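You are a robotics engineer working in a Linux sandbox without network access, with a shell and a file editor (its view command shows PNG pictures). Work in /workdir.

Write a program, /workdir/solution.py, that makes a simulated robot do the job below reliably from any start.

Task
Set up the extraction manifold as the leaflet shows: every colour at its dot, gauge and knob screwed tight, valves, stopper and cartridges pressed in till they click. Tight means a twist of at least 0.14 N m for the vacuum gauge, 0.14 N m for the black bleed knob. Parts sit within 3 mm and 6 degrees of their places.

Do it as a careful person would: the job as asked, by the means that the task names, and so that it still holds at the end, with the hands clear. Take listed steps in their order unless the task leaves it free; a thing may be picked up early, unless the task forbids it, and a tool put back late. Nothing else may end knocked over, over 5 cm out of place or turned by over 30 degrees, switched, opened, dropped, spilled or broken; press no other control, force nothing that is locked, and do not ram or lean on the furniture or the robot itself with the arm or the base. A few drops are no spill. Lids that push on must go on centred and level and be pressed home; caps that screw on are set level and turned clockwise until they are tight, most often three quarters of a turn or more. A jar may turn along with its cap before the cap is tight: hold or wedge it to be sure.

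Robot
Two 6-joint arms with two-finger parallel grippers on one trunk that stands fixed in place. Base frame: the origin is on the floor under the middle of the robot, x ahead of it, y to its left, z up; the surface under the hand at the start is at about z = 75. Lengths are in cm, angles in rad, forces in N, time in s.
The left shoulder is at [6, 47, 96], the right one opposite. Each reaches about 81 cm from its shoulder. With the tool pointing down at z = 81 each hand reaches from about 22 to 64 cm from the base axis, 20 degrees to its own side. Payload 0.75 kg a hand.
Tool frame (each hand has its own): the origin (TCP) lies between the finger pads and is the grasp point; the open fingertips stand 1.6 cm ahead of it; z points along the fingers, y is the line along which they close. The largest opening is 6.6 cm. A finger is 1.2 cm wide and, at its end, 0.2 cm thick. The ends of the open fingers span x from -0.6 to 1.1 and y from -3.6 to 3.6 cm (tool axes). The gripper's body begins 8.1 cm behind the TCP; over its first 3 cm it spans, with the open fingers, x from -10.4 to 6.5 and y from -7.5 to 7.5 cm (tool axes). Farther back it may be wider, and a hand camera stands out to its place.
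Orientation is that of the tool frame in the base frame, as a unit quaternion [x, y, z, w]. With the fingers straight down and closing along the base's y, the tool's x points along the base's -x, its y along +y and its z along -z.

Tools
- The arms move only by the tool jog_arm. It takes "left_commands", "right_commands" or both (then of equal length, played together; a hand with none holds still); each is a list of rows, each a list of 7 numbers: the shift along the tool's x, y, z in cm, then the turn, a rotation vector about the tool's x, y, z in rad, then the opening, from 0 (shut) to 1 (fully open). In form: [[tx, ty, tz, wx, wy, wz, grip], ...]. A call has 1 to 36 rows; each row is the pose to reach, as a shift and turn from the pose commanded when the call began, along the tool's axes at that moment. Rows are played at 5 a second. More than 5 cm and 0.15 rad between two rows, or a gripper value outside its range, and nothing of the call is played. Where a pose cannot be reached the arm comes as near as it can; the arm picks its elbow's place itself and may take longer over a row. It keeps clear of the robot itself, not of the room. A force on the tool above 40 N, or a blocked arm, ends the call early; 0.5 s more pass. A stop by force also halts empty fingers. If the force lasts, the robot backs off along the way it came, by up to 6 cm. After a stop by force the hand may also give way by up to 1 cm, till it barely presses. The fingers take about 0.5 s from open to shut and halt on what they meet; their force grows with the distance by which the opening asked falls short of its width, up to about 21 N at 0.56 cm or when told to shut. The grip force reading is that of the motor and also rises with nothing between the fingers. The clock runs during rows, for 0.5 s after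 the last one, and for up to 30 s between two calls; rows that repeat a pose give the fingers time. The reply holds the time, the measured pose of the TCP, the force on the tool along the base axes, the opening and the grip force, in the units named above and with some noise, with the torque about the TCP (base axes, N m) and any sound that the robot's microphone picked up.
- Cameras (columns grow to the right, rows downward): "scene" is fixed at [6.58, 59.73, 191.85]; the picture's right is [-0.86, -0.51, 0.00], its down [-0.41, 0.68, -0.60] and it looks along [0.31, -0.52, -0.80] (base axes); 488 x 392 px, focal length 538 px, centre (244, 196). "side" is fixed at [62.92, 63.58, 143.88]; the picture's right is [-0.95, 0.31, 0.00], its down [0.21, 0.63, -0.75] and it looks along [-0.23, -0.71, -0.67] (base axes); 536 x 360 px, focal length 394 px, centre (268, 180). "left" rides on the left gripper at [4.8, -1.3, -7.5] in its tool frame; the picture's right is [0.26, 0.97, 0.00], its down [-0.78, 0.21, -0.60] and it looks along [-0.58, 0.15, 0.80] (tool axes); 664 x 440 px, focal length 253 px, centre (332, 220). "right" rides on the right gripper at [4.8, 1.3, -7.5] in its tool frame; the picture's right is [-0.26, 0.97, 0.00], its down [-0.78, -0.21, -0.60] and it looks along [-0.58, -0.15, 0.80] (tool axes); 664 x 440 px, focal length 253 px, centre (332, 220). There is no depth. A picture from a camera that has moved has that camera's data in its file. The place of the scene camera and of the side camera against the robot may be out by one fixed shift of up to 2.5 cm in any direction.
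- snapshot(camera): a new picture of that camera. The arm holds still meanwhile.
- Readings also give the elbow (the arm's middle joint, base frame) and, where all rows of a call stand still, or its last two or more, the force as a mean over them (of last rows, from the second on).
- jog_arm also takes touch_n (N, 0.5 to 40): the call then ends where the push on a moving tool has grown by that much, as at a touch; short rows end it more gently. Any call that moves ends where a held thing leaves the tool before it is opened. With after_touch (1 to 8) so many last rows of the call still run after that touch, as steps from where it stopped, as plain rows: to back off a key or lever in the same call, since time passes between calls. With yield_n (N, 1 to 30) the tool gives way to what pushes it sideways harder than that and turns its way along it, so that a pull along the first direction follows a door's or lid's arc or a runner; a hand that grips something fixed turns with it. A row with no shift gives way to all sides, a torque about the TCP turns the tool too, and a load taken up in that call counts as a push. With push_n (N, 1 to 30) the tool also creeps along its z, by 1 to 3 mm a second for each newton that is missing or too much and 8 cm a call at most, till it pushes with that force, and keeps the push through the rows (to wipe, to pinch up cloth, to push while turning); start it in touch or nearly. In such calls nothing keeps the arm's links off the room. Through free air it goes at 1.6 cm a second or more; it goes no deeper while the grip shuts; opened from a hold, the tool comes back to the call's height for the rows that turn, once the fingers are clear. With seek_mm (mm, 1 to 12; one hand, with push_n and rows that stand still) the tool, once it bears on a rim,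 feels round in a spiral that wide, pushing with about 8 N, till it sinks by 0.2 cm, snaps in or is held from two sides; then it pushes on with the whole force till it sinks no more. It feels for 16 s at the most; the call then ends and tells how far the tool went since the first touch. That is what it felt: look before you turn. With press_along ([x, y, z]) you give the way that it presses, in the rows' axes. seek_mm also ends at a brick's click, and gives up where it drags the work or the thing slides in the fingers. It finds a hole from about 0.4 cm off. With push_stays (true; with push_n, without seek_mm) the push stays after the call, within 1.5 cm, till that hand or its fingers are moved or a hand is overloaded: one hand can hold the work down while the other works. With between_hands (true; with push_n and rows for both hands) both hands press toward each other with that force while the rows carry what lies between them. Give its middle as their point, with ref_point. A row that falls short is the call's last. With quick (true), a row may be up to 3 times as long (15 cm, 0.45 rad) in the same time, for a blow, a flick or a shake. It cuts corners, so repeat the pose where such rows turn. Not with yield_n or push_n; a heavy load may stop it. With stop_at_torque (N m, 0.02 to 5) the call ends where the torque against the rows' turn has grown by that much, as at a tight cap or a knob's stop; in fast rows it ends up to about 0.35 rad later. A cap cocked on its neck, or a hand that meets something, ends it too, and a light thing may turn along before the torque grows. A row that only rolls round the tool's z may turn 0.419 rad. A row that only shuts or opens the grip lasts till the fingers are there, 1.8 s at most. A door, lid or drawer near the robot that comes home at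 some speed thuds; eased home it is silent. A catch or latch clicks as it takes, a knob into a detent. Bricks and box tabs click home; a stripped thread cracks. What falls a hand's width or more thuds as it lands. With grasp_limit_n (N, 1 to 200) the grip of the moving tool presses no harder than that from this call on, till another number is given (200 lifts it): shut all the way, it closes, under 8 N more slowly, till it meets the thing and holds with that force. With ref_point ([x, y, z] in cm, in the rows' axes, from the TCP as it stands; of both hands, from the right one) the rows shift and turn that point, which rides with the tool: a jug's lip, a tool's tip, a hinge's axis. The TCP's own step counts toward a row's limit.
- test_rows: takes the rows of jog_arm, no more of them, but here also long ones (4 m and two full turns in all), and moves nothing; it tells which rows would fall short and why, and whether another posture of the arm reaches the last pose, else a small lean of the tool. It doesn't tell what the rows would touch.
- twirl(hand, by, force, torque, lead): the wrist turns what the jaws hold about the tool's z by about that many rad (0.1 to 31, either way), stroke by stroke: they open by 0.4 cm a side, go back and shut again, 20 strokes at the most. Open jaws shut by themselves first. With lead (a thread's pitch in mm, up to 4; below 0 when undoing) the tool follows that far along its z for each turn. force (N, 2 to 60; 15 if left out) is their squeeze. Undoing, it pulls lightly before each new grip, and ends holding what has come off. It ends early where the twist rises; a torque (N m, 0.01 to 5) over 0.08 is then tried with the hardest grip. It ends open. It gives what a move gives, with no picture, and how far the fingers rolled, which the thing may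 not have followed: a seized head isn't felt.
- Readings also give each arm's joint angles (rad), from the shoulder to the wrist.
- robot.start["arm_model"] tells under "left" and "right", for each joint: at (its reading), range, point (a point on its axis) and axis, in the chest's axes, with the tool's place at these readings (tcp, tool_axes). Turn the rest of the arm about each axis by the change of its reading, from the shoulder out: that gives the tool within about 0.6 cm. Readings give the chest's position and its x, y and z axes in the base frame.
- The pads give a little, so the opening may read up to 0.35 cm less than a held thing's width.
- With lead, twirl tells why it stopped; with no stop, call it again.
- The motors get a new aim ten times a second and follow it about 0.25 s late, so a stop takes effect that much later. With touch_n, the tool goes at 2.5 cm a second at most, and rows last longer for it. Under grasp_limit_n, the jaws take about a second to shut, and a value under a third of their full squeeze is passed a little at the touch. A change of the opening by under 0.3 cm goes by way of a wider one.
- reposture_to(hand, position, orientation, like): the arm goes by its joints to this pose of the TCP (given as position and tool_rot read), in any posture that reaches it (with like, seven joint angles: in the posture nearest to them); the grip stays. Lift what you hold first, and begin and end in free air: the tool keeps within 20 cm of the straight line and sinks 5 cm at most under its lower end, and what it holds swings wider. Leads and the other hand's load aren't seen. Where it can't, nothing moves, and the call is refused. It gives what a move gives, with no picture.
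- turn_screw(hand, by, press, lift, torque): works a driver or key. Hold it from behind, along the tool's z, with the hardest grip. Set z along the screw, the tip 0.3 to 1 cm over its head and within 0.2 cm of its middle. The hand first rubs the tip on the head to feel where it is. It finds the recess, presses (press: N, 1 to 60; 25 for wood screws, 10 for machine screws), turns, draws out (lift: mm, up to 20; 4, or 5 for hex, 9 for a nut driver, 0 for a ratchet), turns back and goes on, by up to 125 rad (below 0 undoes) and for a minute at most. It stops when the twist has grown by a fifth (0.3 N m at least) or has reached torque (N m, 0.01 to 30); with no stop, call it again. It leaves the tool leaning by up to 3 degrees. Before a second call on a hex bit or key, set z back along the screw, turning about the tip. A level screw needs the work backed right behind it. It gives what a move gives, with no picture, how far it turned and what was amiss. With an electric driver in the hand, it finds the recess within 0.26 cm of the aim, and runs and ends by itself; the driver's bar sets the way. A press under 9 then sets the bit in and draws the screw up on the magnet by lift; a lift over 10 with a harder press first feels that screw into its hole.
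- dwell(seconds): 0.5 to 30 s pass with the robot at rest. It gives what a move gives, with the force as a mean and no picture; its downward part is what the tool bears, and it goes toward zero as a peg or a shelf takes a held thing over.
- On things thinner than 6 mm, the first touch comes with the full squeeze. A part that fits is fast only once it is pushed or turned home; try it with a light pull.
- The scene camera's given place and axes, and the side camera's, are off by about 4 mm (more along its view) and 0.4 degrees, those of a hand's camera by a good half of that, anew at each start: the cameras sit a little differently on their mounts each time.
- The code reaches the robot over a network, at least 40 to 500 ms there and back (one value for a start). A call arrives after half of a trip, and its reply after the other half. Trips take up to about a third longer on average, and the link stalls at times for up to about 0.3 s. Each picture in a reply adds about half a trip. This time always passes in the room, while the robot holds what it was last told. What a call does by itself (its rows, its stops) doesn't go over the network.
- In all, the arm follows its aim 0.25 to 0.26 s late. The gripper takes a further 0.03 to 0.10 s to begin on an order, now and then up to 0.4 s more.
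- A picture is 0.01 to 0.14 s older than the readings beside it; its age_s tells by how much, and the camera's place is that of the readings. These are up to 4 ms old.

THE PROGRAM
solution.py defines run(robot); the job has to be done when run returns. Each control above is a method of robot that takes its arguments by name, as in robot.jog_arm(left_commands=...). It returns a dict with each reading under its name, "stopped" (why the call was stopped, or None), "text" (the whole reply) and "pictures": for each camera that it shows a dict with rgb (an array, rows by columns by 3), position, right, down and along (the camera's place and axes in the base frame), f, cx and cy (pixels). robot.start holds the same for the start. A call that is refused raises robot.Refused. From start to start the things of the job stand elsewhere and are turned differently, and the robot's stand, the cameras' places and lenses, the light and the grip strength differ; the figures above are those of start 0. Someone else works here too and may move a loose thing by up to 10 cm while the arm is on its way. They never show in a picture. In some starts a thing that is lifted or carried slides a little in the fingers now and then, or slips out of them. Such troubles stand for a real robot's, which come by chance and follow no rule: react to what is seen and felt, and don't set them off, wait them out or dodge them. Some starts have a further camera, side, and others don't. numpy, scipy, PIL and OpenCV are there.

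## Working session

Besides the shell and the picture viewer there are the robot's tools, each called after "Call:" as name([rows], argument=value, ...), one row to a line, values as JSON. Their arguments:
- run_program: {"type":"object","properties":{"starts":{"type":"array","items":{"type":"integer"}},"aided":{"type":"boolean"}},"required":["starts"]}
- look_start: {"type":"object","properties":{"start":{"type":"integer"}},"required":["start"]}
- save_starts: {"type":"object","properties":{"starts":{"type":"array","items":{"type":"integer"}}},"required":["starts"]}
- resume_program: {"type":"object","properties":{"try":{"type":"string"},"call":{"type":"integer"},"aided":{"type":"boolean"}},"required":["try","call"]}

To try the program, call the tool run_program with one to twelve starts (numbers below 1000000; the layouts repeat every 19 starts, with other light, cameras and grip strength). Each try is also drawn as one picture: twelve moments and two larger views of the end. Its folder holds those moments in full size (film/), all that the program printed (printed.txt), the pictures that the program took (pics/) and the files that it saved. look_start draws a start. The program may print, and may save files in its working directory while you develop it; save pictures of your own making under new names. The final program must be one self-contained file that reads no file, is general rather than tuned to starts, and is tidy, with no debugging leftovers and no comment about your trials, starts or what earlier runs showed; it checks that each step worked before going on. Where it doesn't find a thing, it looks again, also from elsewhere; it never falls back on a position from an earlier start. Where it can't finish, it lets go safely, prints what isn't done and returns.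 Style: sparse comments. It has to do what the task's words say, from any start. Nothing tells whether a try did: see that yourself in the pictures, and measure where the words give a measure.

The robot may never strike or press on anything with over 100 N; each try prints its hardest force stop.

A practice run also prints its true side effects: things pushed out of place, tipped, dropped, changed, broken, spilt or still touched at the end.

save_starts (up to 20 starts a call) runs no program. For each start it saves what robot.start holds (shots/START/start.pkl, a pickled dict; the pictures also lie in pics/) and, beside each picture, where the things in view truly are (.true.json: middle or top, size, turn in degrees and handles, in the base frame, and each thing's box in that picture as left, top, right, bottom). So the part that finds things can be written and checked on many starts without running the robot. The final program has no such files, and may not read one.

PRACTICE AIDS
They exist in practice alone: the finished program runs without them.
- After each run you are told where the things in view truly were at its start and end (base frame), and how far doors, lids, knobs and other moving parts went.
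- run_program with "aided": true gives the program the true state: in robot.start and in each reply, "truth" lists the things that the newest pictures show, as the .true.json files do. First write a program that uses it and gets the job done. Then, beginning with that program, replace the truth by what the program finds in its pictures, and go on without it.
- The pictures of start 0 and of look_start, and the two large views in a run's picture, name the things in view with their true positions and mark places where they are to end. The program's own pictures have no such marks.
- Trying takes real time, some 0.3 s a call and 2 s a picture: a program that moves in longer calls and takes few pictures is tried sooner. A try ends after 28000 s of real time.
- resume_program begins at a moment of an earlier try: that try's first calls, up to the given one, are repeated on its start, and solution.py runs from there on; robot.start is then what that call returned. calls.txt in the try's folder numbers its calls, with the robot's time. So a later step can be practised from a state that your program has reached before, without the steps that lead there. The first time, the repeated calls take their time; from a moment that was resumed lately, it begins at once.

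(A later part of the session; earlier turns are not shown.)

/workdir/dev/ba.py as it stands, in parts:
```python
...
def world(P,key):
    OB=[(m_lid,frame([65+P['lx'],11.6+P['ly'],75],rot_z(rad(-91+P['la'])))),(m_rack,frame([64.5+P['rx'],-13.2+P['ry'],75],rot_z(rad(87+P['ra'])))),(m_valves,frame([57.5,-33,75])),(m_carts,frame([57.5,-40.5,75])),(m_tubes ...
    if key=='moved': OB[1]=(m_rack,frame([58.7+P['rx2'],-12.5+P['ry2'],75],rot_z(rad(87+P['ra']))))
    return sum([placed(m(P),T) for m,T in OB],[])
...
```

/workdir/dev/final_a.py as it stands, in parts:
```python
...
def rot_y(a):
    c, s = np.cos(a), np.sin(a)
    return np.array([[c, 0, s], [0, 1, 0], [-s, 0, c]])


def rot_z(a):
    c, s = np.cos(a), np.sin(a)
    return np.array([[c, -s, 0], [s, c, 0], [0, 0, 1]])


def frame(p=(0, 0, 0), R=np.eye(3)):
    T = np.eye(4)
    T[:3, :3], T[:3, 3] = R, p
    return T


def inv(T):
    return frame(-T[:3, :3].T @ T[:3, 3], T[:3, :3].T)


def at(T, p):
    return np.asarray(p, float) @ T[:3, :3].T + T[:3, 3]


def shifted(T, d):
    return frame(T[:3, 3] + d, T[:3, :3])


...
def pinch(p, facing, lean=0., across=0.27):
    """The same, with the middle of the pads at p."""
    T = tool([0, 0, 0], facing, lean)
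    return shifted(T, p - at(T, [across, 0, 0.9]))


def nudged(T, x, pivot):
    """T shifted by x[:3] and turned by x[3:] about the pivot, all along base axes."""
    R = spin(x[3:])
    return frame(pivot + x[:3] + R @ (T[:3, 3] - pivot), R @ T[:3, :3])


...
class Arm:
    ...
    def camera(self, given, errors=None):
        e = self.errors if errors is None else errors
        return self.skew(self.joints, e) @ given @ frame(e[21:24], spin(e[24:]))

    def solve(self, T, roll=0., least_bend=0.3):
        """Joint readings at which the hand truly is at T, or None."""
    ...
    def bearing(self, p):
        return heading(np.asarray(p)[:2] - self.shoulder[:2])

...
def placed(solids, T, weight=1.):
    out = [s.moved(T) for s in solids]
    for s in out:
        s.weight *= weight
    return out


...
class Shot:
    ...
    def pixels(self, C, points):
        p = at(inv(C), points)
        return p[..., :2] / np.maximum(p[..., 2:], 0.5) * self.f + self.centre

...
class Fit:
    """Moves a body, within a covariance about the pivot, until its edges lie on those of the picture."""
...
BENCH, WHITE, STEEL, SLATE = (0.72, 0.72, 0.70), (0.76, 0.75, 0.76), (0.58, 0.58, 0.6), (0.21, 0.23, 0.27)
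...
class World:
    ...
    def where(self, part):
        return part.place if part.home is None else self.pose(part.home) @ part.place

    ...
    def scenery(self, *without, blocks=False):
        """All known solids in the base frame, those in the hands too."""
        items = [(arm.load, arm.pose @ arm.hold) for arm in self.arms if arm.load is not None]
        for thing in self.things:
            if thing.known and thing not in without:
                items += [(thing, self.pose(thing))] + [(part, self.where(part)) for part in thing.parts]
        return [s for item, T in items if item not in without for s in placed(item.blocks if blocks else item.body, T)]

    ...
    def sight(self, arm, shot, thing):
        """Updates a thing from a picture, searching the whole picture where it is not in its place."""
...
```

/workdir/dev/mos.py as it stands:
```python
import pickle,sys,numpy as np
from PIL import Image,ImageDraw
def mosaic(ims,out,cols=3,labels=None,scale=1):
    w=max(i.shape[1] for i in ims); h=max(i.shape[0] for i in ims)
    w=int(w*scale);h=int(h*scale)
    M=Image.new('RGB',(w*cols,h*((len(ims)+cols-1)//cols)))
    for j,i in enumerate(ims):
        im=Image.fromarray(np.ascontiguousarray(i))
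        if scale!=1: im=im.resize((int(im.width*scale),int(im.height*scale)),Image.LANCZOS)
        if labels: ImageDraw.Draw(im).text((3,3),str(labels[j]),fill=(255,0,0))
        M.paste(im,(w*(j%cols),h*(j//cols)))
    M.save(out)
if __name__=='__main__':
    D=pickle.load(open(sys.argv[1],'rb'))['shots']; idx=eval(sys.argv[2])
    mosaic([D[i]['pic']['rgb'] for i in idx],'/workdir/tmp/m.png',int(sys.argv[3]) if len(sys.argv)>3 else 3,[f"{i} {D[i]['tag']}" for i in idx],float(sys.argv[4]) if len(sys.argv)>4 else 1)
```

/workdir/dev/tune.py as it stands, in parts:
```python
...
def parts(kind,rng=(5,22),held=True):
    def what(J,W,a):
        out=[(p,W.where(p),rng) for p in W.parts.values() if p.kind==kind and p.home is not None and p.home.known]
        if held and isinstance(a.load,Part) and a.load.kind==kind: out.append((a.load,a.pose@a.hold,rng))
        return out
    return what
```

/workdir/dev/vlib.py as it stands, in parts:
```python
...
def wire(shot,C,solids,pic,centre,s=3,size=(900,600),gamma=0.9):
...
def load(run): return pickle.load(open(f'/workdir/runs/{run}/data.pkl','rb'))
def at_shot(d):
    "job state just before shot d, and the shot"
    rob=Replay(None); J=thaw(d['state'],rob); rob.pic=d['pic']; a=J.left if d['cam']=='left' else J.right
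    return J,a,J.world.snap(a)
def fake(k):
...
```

View /workdir/tmp/m.png

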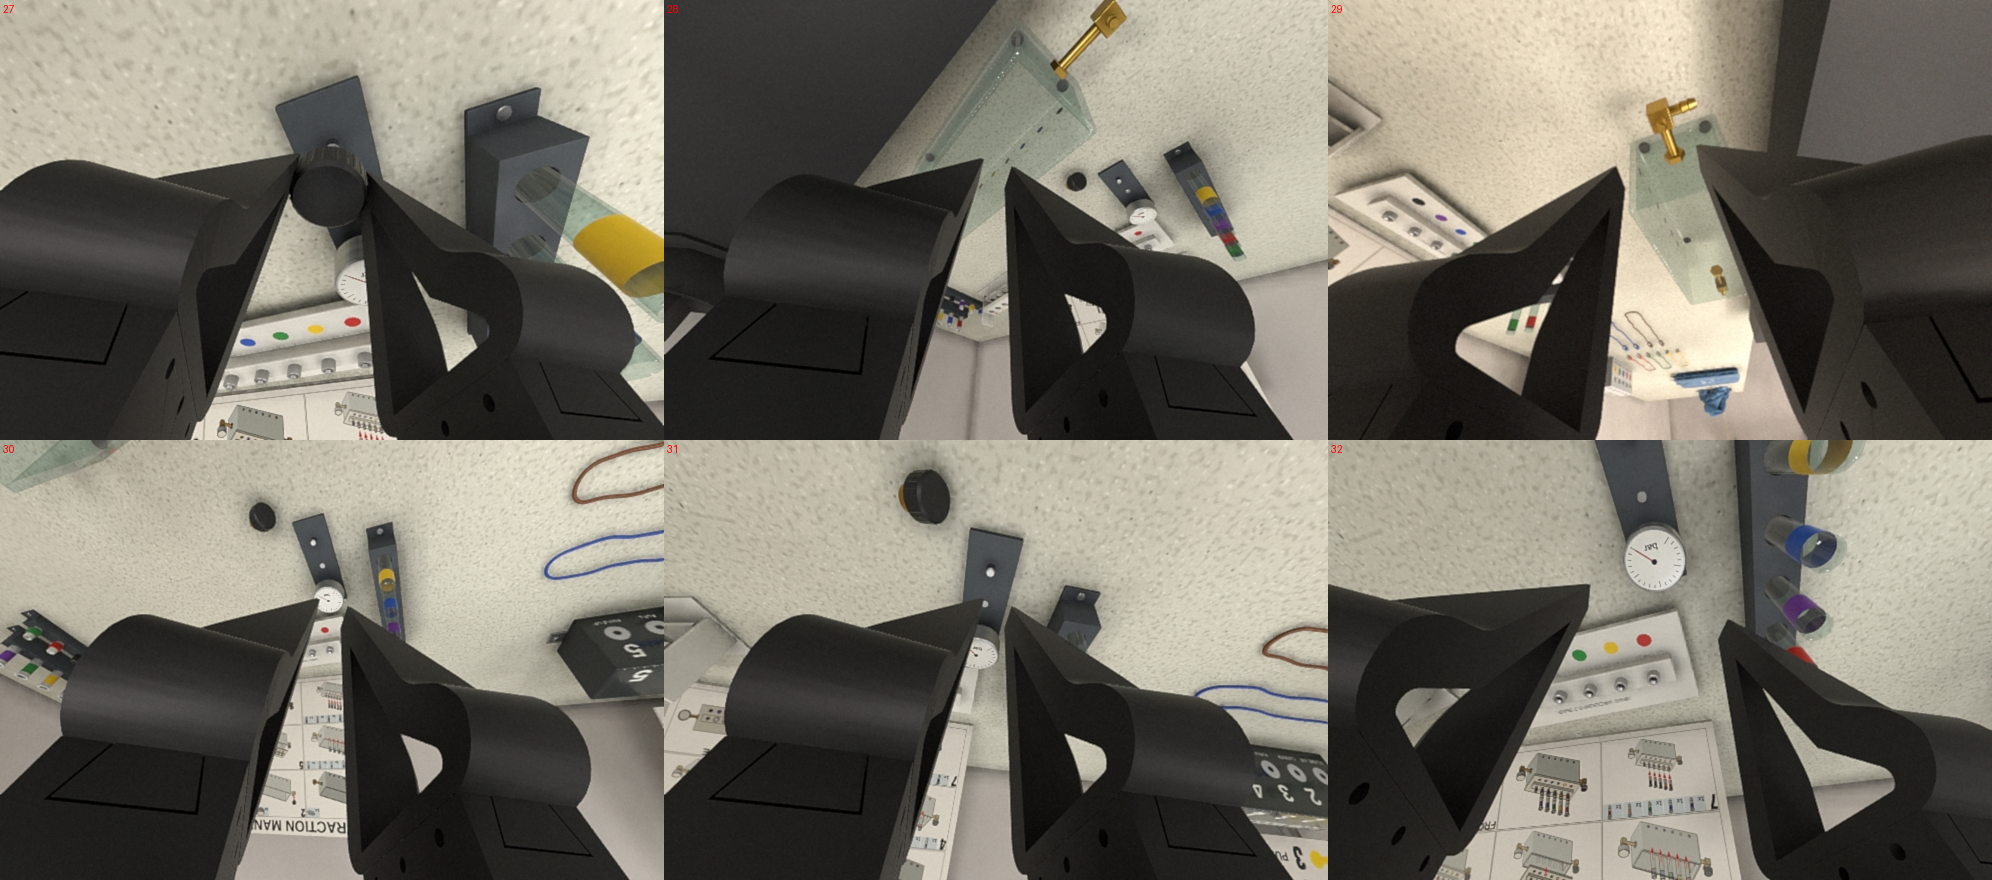

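View /workdir/runs/043_start166/film.png

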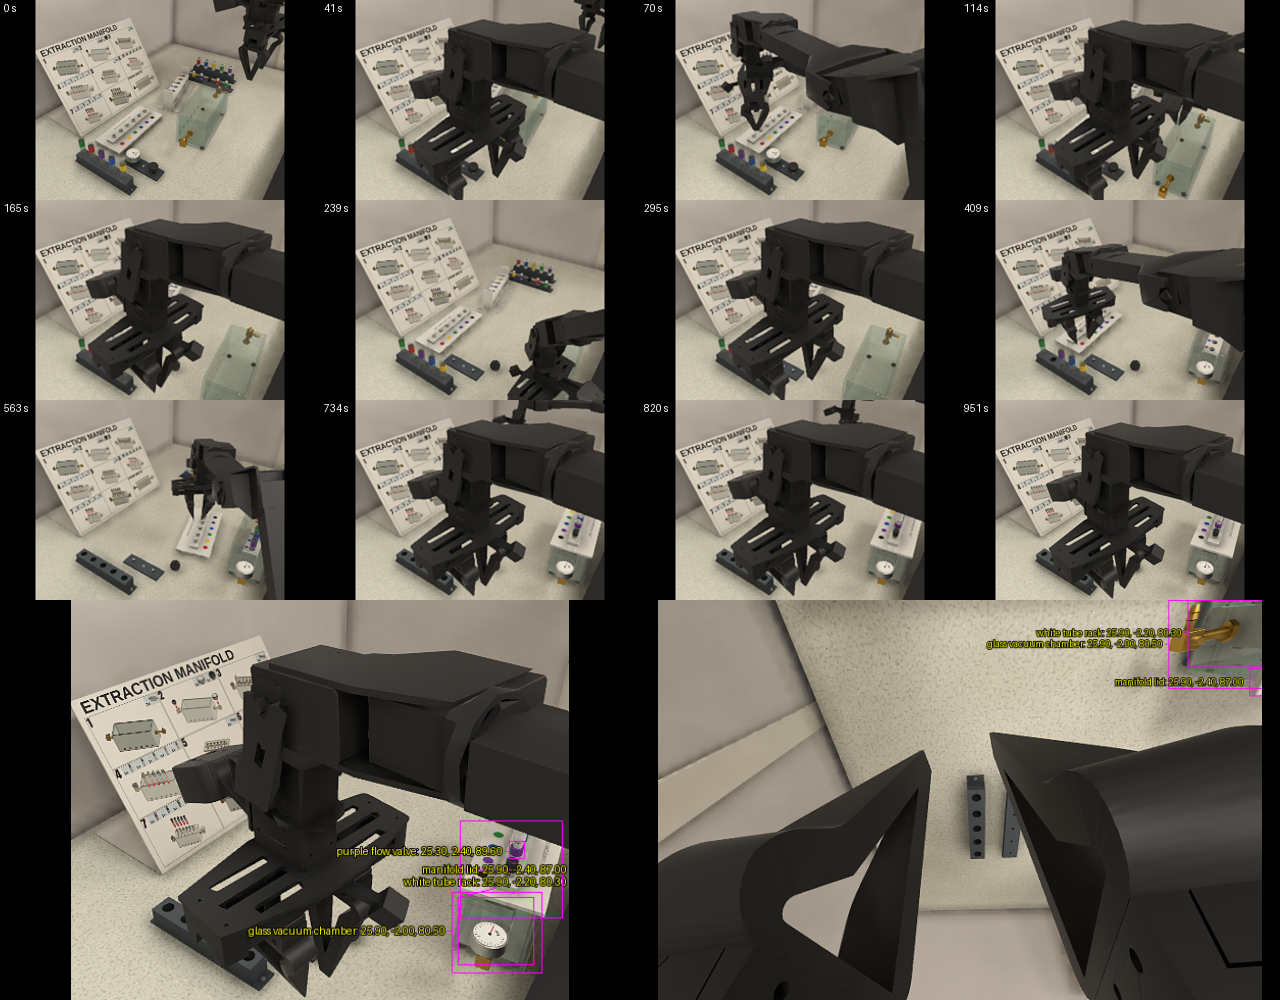

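```bash
cd /workdir/dev; cat > t44.py <<'E'
from vlib import *
import time
def lies(part):
    r=part.width/2; h=part.body[0].half[2]*2
    slope=np.pi/2-np.arctan2(r-0.7,h)
    out=[frame(), frame([0,0,part.length],rot_y(np.pi))]
    for a in np.arange(8)*np.pi/4:
        for t in (slope,np.pi/2):
            R=rot_z(a)@rot_y(t); z=0.7*np.sin(t) if t==slope else r
            out.append(frame([*(-R@[0,0,part.grasp])[:2],z],R))
    return out
for run,idx,name,c in (('043_start166',[28,30,31],'knob',[41.5,9]),('043_start171',[45,46,47,49,50,51,52,53],'gauge',[27.7,28.6])):
    R=load(run)
    for i in idx:
        J,a,shot=at_shot(R['shots'][i]); W=J.world; part=W.parts[name]; C=a.camera(shot.T); others=W.scenery(part)
        t=time.time(); fits=[]
        for x in (-12,-6,0,6,12):
            for y in (-12,-6,0,6,12):
                p=np.array([c[0]+x,c[1]+y,W.bench])
                for k,S in enumerate(lies(part)):
                    f=Fit(shot,C,part.body,shifted(S,p),np.diag(np.square([2,2,0.05,0.01,0.01,0.01])),p,others,45); f.k=k; fits.append(f)
        fits.sort(key=lambda f:-f.count*f.share)
        print(run,i,'%.1fs'%(time.time()-t))
        for f in fits[:5]: print('   ',f.k,round(f.share,2),round(f.count),at(f.T,[0,0,part.grasp]),f.T[:3,2])
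E
python t44.py
```

```text
043_start166 28 1.9s
    11 1.0 14 [42.38 15.77 76.47] [-1.  0.  0.]
    10 0.92 12 [42.28 15.77 76.48] [-0.87 -0.    0.5 ]
    9 0.86 12 [42.4  15.57 76.47] [-0.71  0.71 -0.  ]
    9 0.86 12 [42.33 15.63 76.47] [-0.71  0.71  0.  ]
    0 0.92 11 [41.82 15.95 76.67] [-0. -0.  1.]
043_start166 30 2.8s
    10 0.94 16 [42.36 15.91 76.48] [-0.87  0.    0.5 ]
    10 0.94 16 [42.37 15.91 76.48] [-0.87  0.    0.5 ]
    10 0.94 16 [42.38 15.9  76.48] [-0.87  0.    0.5 ]
    6 0.93 13 [42.22 15.75 76.48] [-0.    0.87  0.5 ]
    6 0.93 13 [42.22 15.76 76.48] [-0.    0.87  0.5 ]
043_start166 31 3.3s
    10 0.69 18 [42.39 15.82 76.48] [-0.87  0.    0.5 ]
    1 0.59 15 [42.54 15.62 75.86] [-0. -0. -1.]
    8 0.57 15 [42.31 15.66 76.48] [-0.61  0.61  0.5 ]
    7 0.81 9 [46.68 19.11 76.47] [-0.  1. -0.]
    7 0.7 10 [44.83 19.12 76.47] [-0.  1. -0.]
043_start171 45 6.6s
    10 0.63 19 [32.6  20.06 76.99] [-0.72 -0.    0.69]
    0 0.63 18 [31.42 20.17 77.14] [ 0. -0.  1.]
    0 0.63 18 [31.42 20.17 77.13] [-0. -0.  1.]
    0 0.57 19 [33.66 26.12 77.13] [ 0. -0.  1.]
    12 0.56 18 [44.75 21.39 76.99] [-0.51 -0.51  0.69]
043_start171 46 7.4s
    8 0.66 19 [32.18 19.55 77.01] [-0.51  0.51  0.69]
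    8 0.65 19 [32.18 19.52 77.  ] [-0.51  0.51  0.69]
    8 0.59 16 [34.51 25.48 77.01] [-0.51  0.51  0.69]
    0 0.55 18 [31.23 20.41 77.15] [-0. -0.  1.]
    0 0.51 16 [33.53 26.16 77.15] [ 0. -0.  1.]
043_start171 47 2.3s
    2 0.39 10 [39.6  29.21 77.  ] [0.72 0.   0.69]
    0 0.35 11 [43.01 22.75 77.15] [0. 0. 1.]
    0 0.35 11 [43.01 19.47 77.15] [0. 0. 1.]
    4 0.32 11 [42.47 21.95 77.  ] [0.51 0.51 0.69]
    4 0.32 11 [42.49 18.67 77.  ] [0.51 0.51 0.69]
043_start171 49 7.1s
    0 0.64 19 [31.41 20.18 77.16] [-0. -0.  1.]
    10 0.69 17 [42.53 22.43 77.01] [-0.72  0.    0.69]
    10 0.58 17 [32.58 20.06 77.01] [-0.72 -0.    0.69]
    10 0.66 15 [42.55 19.19 77.01] [-0.72  0.    0.69]
    8 0.57 17 [44.72 20.14 77.01] [-0.51  0.51  0.69]
043_start171 50 7.6s
    10 0.66 16 [42.71 22.08 77.01] [-0.72 -0.    0.69]
    12 0.6 17 [32.49 20.12 77.01] [-0.51 -0.51  0.69]
    10 0.62 17 [32.77 19.52 77.01] [-0.72 -0.    0.69]
    8 0.57 18 [32.33 16.22 77.01] [-0.51  0.51  0.69]
    10 0.59 17 [32.58 16.81 77.01] [-0.72  0.    0.69]
043_start171 51 7.0s
    10 0.72 17 [42.17 22.04 77.  ] [-0.72 -0.    0.69]
    11 0.54 20 [43.17 22.06 77.15] [-1.  0.  0.]
    0 0.53 19 [33.57 25.51 77.14] [0. 0. 1.]
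    10 0.53 19 [34.77 25.62 77.  ] [-0.72  0.    0.69]
    0 0.5 19 [40.75 22.04 77.14] [-0. -0.  1.]
043_start171 52 6.9s
    0 0.65 22 [33.78 25.79 77.13] [-0.  0.  1.]
    13 0.63 21 [34.07 24.05 77.13] [-0.71 -0.71 -0.  ]
    16 0.63 20 [32.34 23.4  76.98] [ 0.51 -0.51  0.69]
    15 0.66 19 [33.22 24.37 77.13] [-0. -1.  0.]
    15 0.66 19 [33.23 24.37 77.13] [-0. -1. -0.]
043_start171 53 1.0s
    0 0.0 0 [15.7  16.6  77.13] [0. 0. 1.]
    1 0.0 0 [15.7  16.6  76.21] [ 0.  0. -1.]
    2 0.0 0 [15.7  16.6  76.98] [0.72 0.   0.69]
    3 0.0 0 [15.7  16.6  77.13] [1. 0. 0.]
    4 0.0 0 [15.7  16.6  76.98] [0.51 0.51 0.69]
```

```bash
cd /workdir/dev; python mos.py ../runs/043_start171/data.pkl "[45,46,49,50,51,52]" 3 1
```

```text
(no output)
```

View /workdir/tmp/m.png

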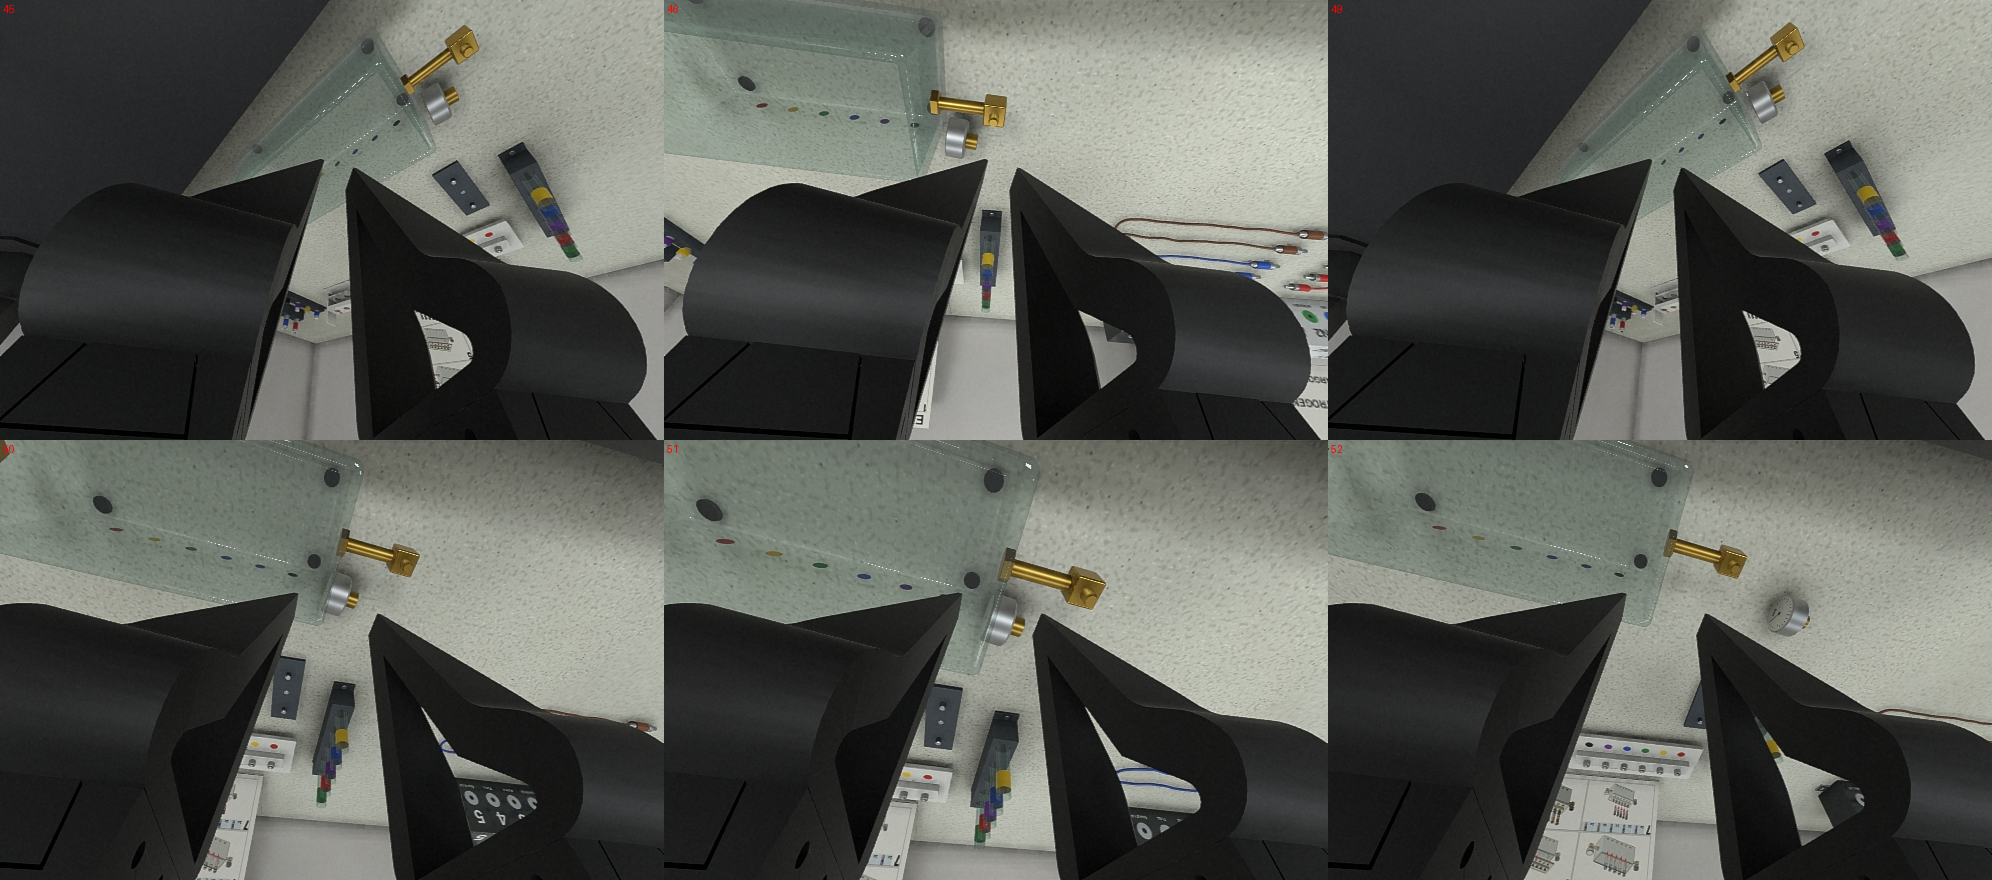

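```bash
cd /workdir/dev; sed -n 300,311p p6_job.py; cat ed.py; python - <<'E'
from vlib import *
J=fake(0)
m=J.link.robot.start['arm_model']
print(np.array(m['left']['range']),np.array(m['right']['range']),J.left.signs,J.right.signs)
a=J.left
for p in ([42,16,77],[32,25,77],[38,30,77],[48,12,77],[32,-5,77],[36,22,77]):
  print(p)
  for lean in (-0.7,-0.5,-0.3,0.3,0.5,0.7,0.9):
    s=''
    for r in np.arange(-1.57,1.58,0.39):
        q=a.solve(pinch(np.array(p,float),a.bearing(p)+r,lean))
        s+=' --------- ' if q is None else '%5.2f/%4.2f '%(q[3],q[4])
    print('  ',lean,s)
E
```

```text
                self.review(arm, thing)
            self.go(arm, self.within_reach(arm, aim(height)), step=0.7)
        note('miss', self.offset(arm, aim), unspin((arm.pose @ inv(aim(0)))[:3, :3]))  #D

    def enter(self, arm, thing, aim, first, depth):
        """Starts the load into its opening, feeling round for it where it stands on the edge."""
        for height in (first, 2.5, 2.5):
            self.bring(arm, thing, aim, (height, 1.4, 0.4))
            self.go(arm, aim(-depth), step=0.4)
            note('entered', self.offset(arm, aim))  #D
            if self.offset(arm, aim)[2] > -0.6 * depth:
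                ring = [shifted(aim(-depth), 0.35 * flat(a)) for a in np.arange(9) * np.pi / 4]
def sub(f,a,b,n=1):
    s=open(f).read(); assert s.count(a)>=1,(f,a); assert n==0 or s.count(a)==n,(f,a,s.count(a)); open(f,'w').write(s.replace(a,b))
def between(f,a,b,new):
    s=open(f).read(); i=s.index(a); j=s.index(b,i); open(f,'w').write(s[:i]+new+s[j:])
[[-3.05  3.05]
 [-1.82  1.22]
 [ 0.    0.  ]
 [ 0.03  3.11]
 [-3.05  3.05]
 [-1.83  2.2 ]
 [-3.05  3.05]] [[-3.05  3.05]
 [-1.82  1.22]
 [ 0.    0.  ]
 [ 0.03  3.11]
 [-3.05  3.05]
 [-1.83  2.2 ]
 [-3.05  3.05]] [-1.  1.  1. -1.  1. -1.] [1. 1. 1. 1. 1. 1.]
[42, 16, 77]
   -0.7  0.72/1.22  0.55/1.52  0.40/1.80  0.23/2.11  --------- -0.22/2.13 -0.39/1.82 -0.54/1.53 -0.71/1.23 
   -0.5  0.56/1.09  0.43/1.33  0.30/1.54  0.16/1.69  0.00/1.75 -0.15/1.69 -0.29/1.55 -0.42/1.34 -0.55/1.11 
   -0.3  0.36/1.00  0.29/1.16  0.20/1.29  0.10/1.38  0.00/1.41 -0.10/1.38 -0.20/1.29 -0.28/1.16 -0.35/1.00 
   0.3 -0.36/0.99 -0.40/0.82 -0.38/0.66 -0.26/0.53 -0.01/0.47  0.25/0.52  0.38/0.65  0.40/0.82  0.36/0.99 
   0.5 -0.56/1.09 -0.69/0.84 -0.81/0.57 -0.82/0.32 -0.04/0.15  0.82/0.31  0.81/0.56  0.69/0.82  0.56/1.08 
   0.7 -0.72/1.22 -0.94/0.92 -1.26/0.62 -1.81/0.35 -3.10/0.19  1.85/0.34  1.28/0.61  0.95/0.90  0.73/1.20 
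   0.9 -0.86/1.36 -1.13/1.04 -1.57/0.77 -2.25/0.60 -3.12/0.55  2.30/0.59  1.60/0.76  1.15/1.03  0.87/1.34 
[32, 25, 77]
   -0.7  0.78/1.02  0.55/1.22  0.36/1.38  0.18/1.49  0.00/1.54 -0.17/1.50 -0.35/1.39 -0.54/1.23 -0.76/1.03 
   -0.5  0.65/0.86  0.47/1.03  0.30/1.17  0.15/1.26  0.00/1.29 -0.15/1.26 -0.30/1.18 -0.46/1.04 -0.64/0.87 
   -0.3  0.45/0.73  0.34/0.86  0.23/0.96  0.12/1.02  0.00/1.04 -0.11/1.02 -0.22/0.96 -0.33/0.86 -0.44/0.74 
   0.3 -0.45/0.73 -0.55/0.58 -0.61/0.43 -0.52/0.28 -0.02/0.20  0.50/0.27  0.61/0.42  0.56/0.57  0.46/0.72 
   0.5 -0.65/0.86 -0.88/0.67 -1.21/0.46 -1.75/0.26 -3.09/0.13  1.79/0.25  1.23/0.45  0.90/0.65  0.66/0.85 
   0.7 -0.78/1.02 -1.09/0.81 -1.57/0.63 -2.28/0.53 -3.12/0.51  2.33/0.52  1.60/0.62  1.11/0.80  0.80/1.01 
   0.9 -0.87/1.19 -1.21/0.99 -1.72/0.85 -2.40/0.87 -3.12/0.93  2.43/0.87  1.75/0.85  1.23/0.98  0.88/1.18 
[38, 30, 77]
   -0.7  0.77/1.05  0.55/1.26  0.37/1.43  0.19/1.56  0.00/1.60 -0.18/1.56 -0.36/1.44 -0.54/1.27 -0.76/1.06 
   -0.5  0.63/0.89  0.46/1.07  0.30/1.22  0.15/1.32  0.00/1.35 -0.15/1.32 -0.30/1.23 -0.45/1.08 -0.62/0.90 
   -0.3  0.43/0.77  0.33/0.90  0.22/1.00  0.11/1.07  0.00/1.09 -0.11/1.07 -0.22/1.01 -0.32/0.91 -0.43/0.77 
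   0.3 -0.43/0.77 -0.52/0.62 -0.56/0.46 -0.45/0.31 -0.01/0.24  0.44/0.31  0.56/0.45  0.53/0.61  0.44/0.76 
   0.5 -0.64/0.89 -0.85/0.69 -1.14/0.47 -1.59/0.25 -3.07/0.09  1.63/0.24  1.15/0.46  0.86/0.68  0.65/0.88 
   0.7 -0.78/1.04 -1.07/0.82 -1.53/0.62 -2.24/0.49 -3.12/0.45  2.28/0.49  1.56/0.61  1.09/0.81  0.79/1.03 
   0.9 -0.87/1.21 -1.20/0.99 -1.71/0.84 -2.39/0.82 -3.12/0.86  2.43/0.82  1.74/0.83  1.22/0.98  0.88/1.20 
[48, 12, 77]
   -0.7  0.69/1.39  ---------  ---------  ---------  ---------  ---------  ---------  --------- -0.68/1.41 
   -0.5  0.51/1.29  0.42/1.63  ---------  ---------  ---------  ---------  --------- -0.42/1.65 -0.51/1.30 
   -0.3  0.32/1.21  0.27/1.41  0.19/1.61  ---------  ---------  --------- -0.19/1.62 -0.26/1.42 -0.32/1.22 
   0.3 -0.32/1.20 -0.34/1.01 -0.31/0.83 -0.20/0.70 -0.01/0.65  0.19/0.70  0.31/0.83  0.34/1.00  0.32/1.19 
   0.5 -0.51/1.28 -0.60/0.98 -0.64/0.70 -0.54/0.44 -0.02/0.31  0.53/0.43  0.64/0.68  0.60/0.97  0.52/1.27 
   0.7 -0.69/1.39 -0.85/1.02 -1.05/0.67 -1.34/0.34 -2.80/0.03  1.36/0.32  1.07/0.65  0.86/1.00  0.70/1.37 
   0.9 -0.85/1.51 -1.06/1.10 -1.42/0.76 -2.05/0.49 -3.11/0.36  2.09/0.47  1.44/0.74  1.08/1.09  0.86/1.49 
[32, -5, 77]
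   -0.7  0.68/1.55  ---------  ---------  ---------  ---------  ---------  ---------  --------- -0.67/1.59 
   -0.5  0.50/1.44  ---------  ---------  ---------  ---------  ---------  ---------  --------- -0.49/1.46 
   -0.3  0.30/1.36  ---------  ---------  ---------  ---------  ---------  ---------  --------- -0.30/1.38 
   0.3 -0.31/1.36 -0.32/1.13 -0.28/0.94 -0.18/0.81 -0.00/0.75  0.17/0.80  0.28/0.93  0.32/1.12  0.31/1.35 
   0.5 -0.50/1.44 -0.56/1.08 -0.58/0.78 -0.45/0.53 -0.01/0.41  0.44/0.52  0.58/0.76  0.56/1.06  0.50/1.41 
   0.7 -0.68/1.54 -0.80/1.09 -0.96/0.71 -1.11/0.36 -0.13/0.07  1.11/0.34  0.97/0.70  0.81/1.07  0.68/1.51 
   0.9  --------- -1.02/1.15 -1.33/0.76 -1.89/0.44 -3.10/0.27  1.94/0.43  1.35/0.75  1.03/1.13  0.86/1.64 
[36, 22, 77]
   -0.7  0.76/1.08  0.55/1.31  0.37/1.51  0.19/1.64  0.00/1.69 -0.18/1.65 -0.36/1.52 -0.54/1.32 -0.75/1.10 
   -0.5  0.61/0.94  0.45/1.13  0.30/1.29  0.15/1.39  0.00/1.43 -0.15/1.39 -0.29/1.29 -0.44/1.14 -0.60/0.95 
   -0.3  0.41/0.82  0.32/0.96  0.22/1.06  0.11/1.14  0.00/1.16 -0.10/1.14 -0.21/1.07 -0.31/0.96 -0.41/0.83 
   0.3 -0.41/0.82 -0.49/0.66 -0.51/0.50 -0.39/0.36 -0.01/0.30  0.37/0.36  0.50/0.49  0.49/0.65  0.42/0.81 
   0.5 -0.62/0.93 -0.81/0.72 -1.05/0.49 -1.38/0.25 -2.94/0.03  1.40/0.24  1.06/0.47  0.82/0.71  0.63/0.92 
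   0.7 -0.76/1.08 -1.04/0.84 -1.47/0.61 -2.17/0.45 -3.12/0.39  2.21/0.44  1.50/0.60  1.06/0.83  0.78/1.07 
   0.9 -0.87/1.24 -1.19/1.00 -1.69/0.82 -2.37/0.76 -3.12/0.77  2.41/0.76  1.72/0.81  1.21/0.99  0.88/1.23 
```

```bash
cd /workdir/dev; cp -r /workdir/dev /workdir/dev_bak_a 2>/dev/null; cat > t45.py <<'E'
from vlib import *
import time
def lies(part):
    radius, neck = part.width / 2, 2 * part.body[0].half[2]
    slope = np.arctan2(neck, radius - 0.7)
    ways = [(0, 0, 0), (0, np.pi, part.length)]
    ways += [(a, *way) for a in np.arange(8) * np.pi / 4 for way in ((slope, 0.7 * np.sin(slope)), (np.pi / 2, radius))]
    out=[]
    for a,t,z in ways:
        R=rot_z(a)@rot_y(t); out.append(frame([*(-R@[0,0,part.grasp])[:2],z],R))
    return out
def joint_fit(views, body, T, middle, spread, others):
    covariance = np.diag(np.square(spread))
    for scale in (1, 0.25):
        pivot = at(T, middle)
        fits = [Fit(shot, C, body, T, scale * covariance, pivot, others) for shot, C in views]
        good = [fit for fit in fits if fit.share > 0.4]
        if good:
            T = nudged(T, np.linalg.solve(sum(f.information for f in good) + np.linalg.inv(covariance), sum(f.pull for f in good)), pivot)
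    fits = [Fit(shot, C, body, T, 0.02 * covariance, at(T, middle), others) for shot, C in views]
    count, expected = sum(f.count for f in fits), sum(f.expected for f in fits)
    return T, count, count / (expected + 1e-6), [round(f.share,2) for f in fits]
ims=[]
for run,idx,name,c in (('043_start166',[28,30,31],'knob',[41.5,9]),('043_start171',[45,46,50],'gauge',[27.7,28.6])):
    R=load(run); views=[]
    for i in idx:
        J,a,shot=at_shot(R['shots'][i]); W=J.world; W.sight(a,shot,W.chamber); W.sight(a,shot,W.stand); views.append((shot,a.camera(shot.T)))
    part=W.parts[name]; others=W.scenery(part)
    body=placed(part.body,np.eye(4)); body[0].weight=1.
    t=time.time(); fits=[]
    for shot,C in views:
      for x in (-12,-6,0,6,12):
        for y in (-12,-6,0,6,12):
            p=np.array([c[0]+x,c[1]+y,W.bench])
            for k,S in enumerate(lies(part)):
                f=Fit(shot,C,body,shifted(S,p),np.diag(np.square([2,2,0.05,0.01,0.01,0.01])),p,others,45); f.k=k; fits.append(f)
    fits.sort(key=lambda f:-f.count*f.share)
    print(run,'%.1fs'%(time.time()-t))
    res=[]
    for n,f in enumerate(fits[:40]):
        r=joint_fit(views,body,f.T,[0,0,part.grasp],[.4,.4,.3,.2,.2,.2],others); res.append((r[1]*r[2],n,f.k,r))
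    res.sort(key=lambda r:-r[0]); print('%.1fs'%(time.time()-t))
    for s,n,k,r in res[:14]: print('  ',n,k,round(s),round(r[1]),round(r[2],2),r[3],at(r[0],[0,0,part.grasp]),r[0][:3,2])
    T=res[0][3][0]
    for i,(shot,C) in zip(idx,views): ims.append(wire(shot,C,placed(body,T),R['shots'][i]['pic'],at(T,[0,0,2]),6,(600,450)))
cv2.imwrite('../tmp/m.png',np.vstack([np.hstack(ims[:3]),np.hstack(ims[3:])])[...,::-1])
E
python t45.py
```

```text
043_start166 12.5s
17.9s
   37 7 58 59 0.98 [1.0, 1.0, 0.97] [42.3  15.72 76.46] [-0.31  0.84  0.44]
   39 7 58 59 0.98 [1.0, 1.0, 0.97] [42.31 15.71 76.44] [-0.31  0.84  0.44]
   38 7 57 58 0.98 [1.0, 1.0, 0.97] [42.31 15.72 76.44] [-0.31  0.84  0.44]
   11 8 54 56 0.97 [1.0, 1.0, 0.94] [42.33 15.71 76.4 ] [-0.33  0.82  0.47]
   21 9 54 56 0.97 [1.0, 1.0, 0.94] [42.35 15.7  76.33] [-0.36  0.81  0.47]
   31 9 54 56 0.97 [1.0, 1.0, 0.94] [42.34 15.71 76.37] [-0.35  0.82  0.46]
   12 8 53 54 1.0 [1.0, 1.0, 0.99] [42.36 15.68 76.29] [-0.35  0.76  0.55]
   9 8 50 54 0.93 [1.0, 1.0, 0.87] [42.34 15.7  76.36] [-0.34  0.81  0.48]
   4 6 43 45 0.96 [0.0, 1.0, 0.94] [42.3  15.72 76.44] [-0.29  0.84  0.46]
   36 6 43 45 0.96 [0.0, 1.0, 0.94] [42.3  15.72 76.44] [-0.29  0.84  0.46]
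   13 6 42 44 0.96 [0.0, 1.0, 0.94] [42.31 15.71 76.43] [-0.29  0.84  0.47]
   26 9 41 44 0.94 [0.0, 1.0, 0.91] [42.34 15.7  76.36] [-0.36  0.82  0.45]
   18 8 41 45 0.92 [0.0, 1.0, 0.88] [42.34 15.7  76.35] [-0.37  0.8   0.48]
   3 6 40 43 0.93 [0.0, 1.0, 0.9] [42.31 15.72 76.42] [-0.3   0.83  0.47]
043_start171 27.0s
34.3s
   6 0 28 51 0.54 [0.54, 0.53, 0.54] [34.21 26.24 76.25] [-0.02 -0.12  0.99]
   11 12 27 47 0.58 [0.6, 0.58, 0.57] [34.81 26.53 76.48] [-0.5  -0.36  0.79]
   20 8 23 45 0.51 [0.54, 0.45, 0.53] [34.96 24.98 76.46] [-0.57  0.54  0.62]
   19 0 17 41 0.43 [0.43, 0.42, 0.43] [34.38 26.04 75.85] [-0.02 -0.13  0.99]
   27 14 17 37 0.46 [0.53, 0.24, 0.51] [34.02 26.98 76.84] [ 0.02 -0.68  0.73]
   7 10 14 28 0.52 [0.44, 0.0, 0.6] [43.67 22.12 76.09] [-0.83  0.03  0.56]
   15 8 13 27 0.5 [0.45, 0.0, 0.54] [43.19 21.62 76.09] [-0.55  0.46  0.7 ]
   8 10 13 28 0.46 [0.51, 0.5, 0.35] [33.13 19.81 75.9 ] [-0.75 -0.08  0.66]
   32 10 12 27 0.45 [0.48, 0.5, 0.35] [33.13 19.81 75.9 ] [-0.75 -0.09  0.65]
   33 8 12 28 0.44 [0.54, 0.6, 0.19] [32.76 19.26 75.97] [-0.53  0.41  0.74]
   1 10 12 27 0.44 [0.48, 0.49, 0.35] [33.15 19.82 75.9 ] [-0.76 -0.07  0.65]
   23 10 11 26 0.43 [0.44, 0.0, 0.43] [35.35 25.84 76.19] [-0.77  0.06  0.64]
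   17 0 11 26 0.4 [0.41, 0.0, 0.4] [42.33 22.   75.9 ] [0.03 0.16 0.99]
   3 0 10 26 0.41 [0.47, 0.48, 0.28] [32.25 19.78 75.53] [-0.05  0.01  1.  ]
```

View /workdir/tmp/m.png

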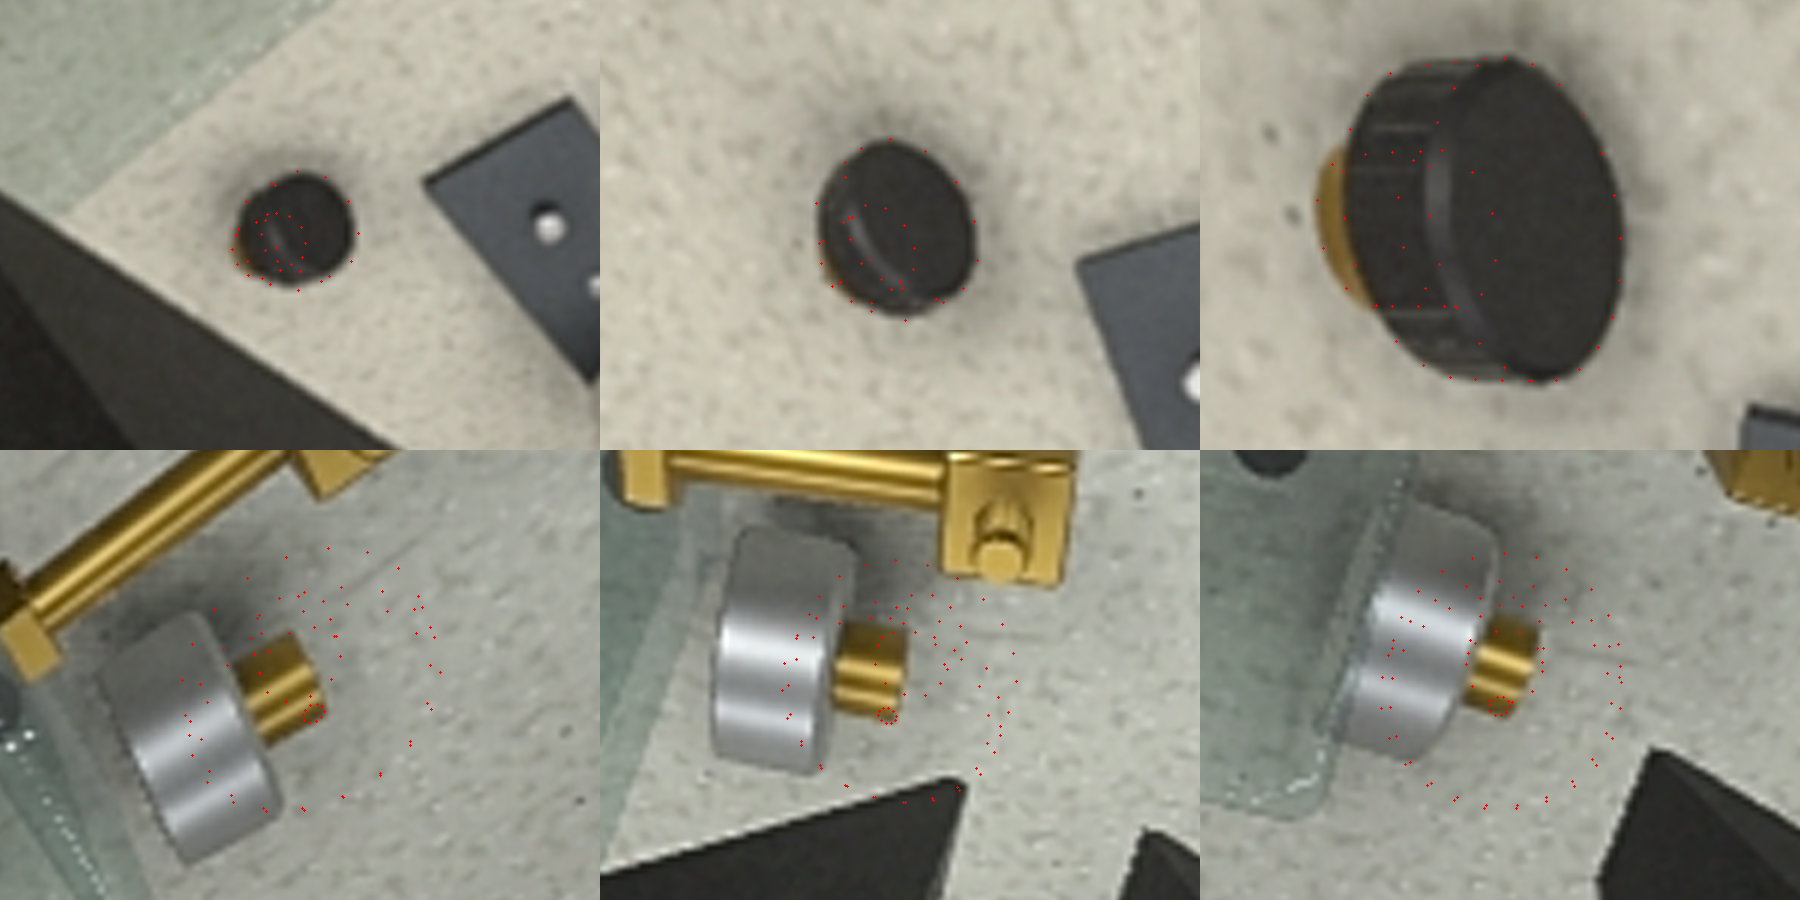

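```bash
cd /workdir/dev; cat > t46.py <<'E'
from vlib import *
ims=[]
def cool(shot):
    rgb=cv2.GaussianBlur(shot.rgb,(0,0),1.)/np.array(BENCH,np.float32)
    return (rgb[...,2]-rgb[...,1])/(rgb.mean(2)+0.05)
def show(R,i,p):
    J,a,shot=at_shot(R['shots'][i]); C=a.camera(shot.T); u,v=shot.pixels(C,np.array(p,float)).astype(int)
    u=np.clip(u,50,613); v=np.clip(v,50,389)
    c=cool(shot)[v-50:v+50,u-50:u+50]; im=R['shots'][i]['pic']['rgb'][v-50:v+50,u-50:u+50]
    g=np.repeat(np.clip(128+c*1000,0,255).astype(np.uint8)[...,None],3,2)
    ims.append(cv2.resize(np.vstack([im,g]),None,fx=2.2,fy=2.2))
R=load('043_start171')
for i in (45,46,50,52): show(R,i,[33,24.5,77])
for s in (161,162,163,164,165,166,167,168,169,170,172,171):
    R=load('043_start%d'%s)
    J,a,shot=at_shot(R['shots'][17]); show(R,17,at(J.world.where(J.world.parts['gauge']),[0,0,2]))
cv2.imwrite('../tmp/m.png',np.vstack([np.hstack(ims[:8]),np.hstack(ims[8:])])[...,::-1])
E
python t46.py
```

```text
(no output)
```

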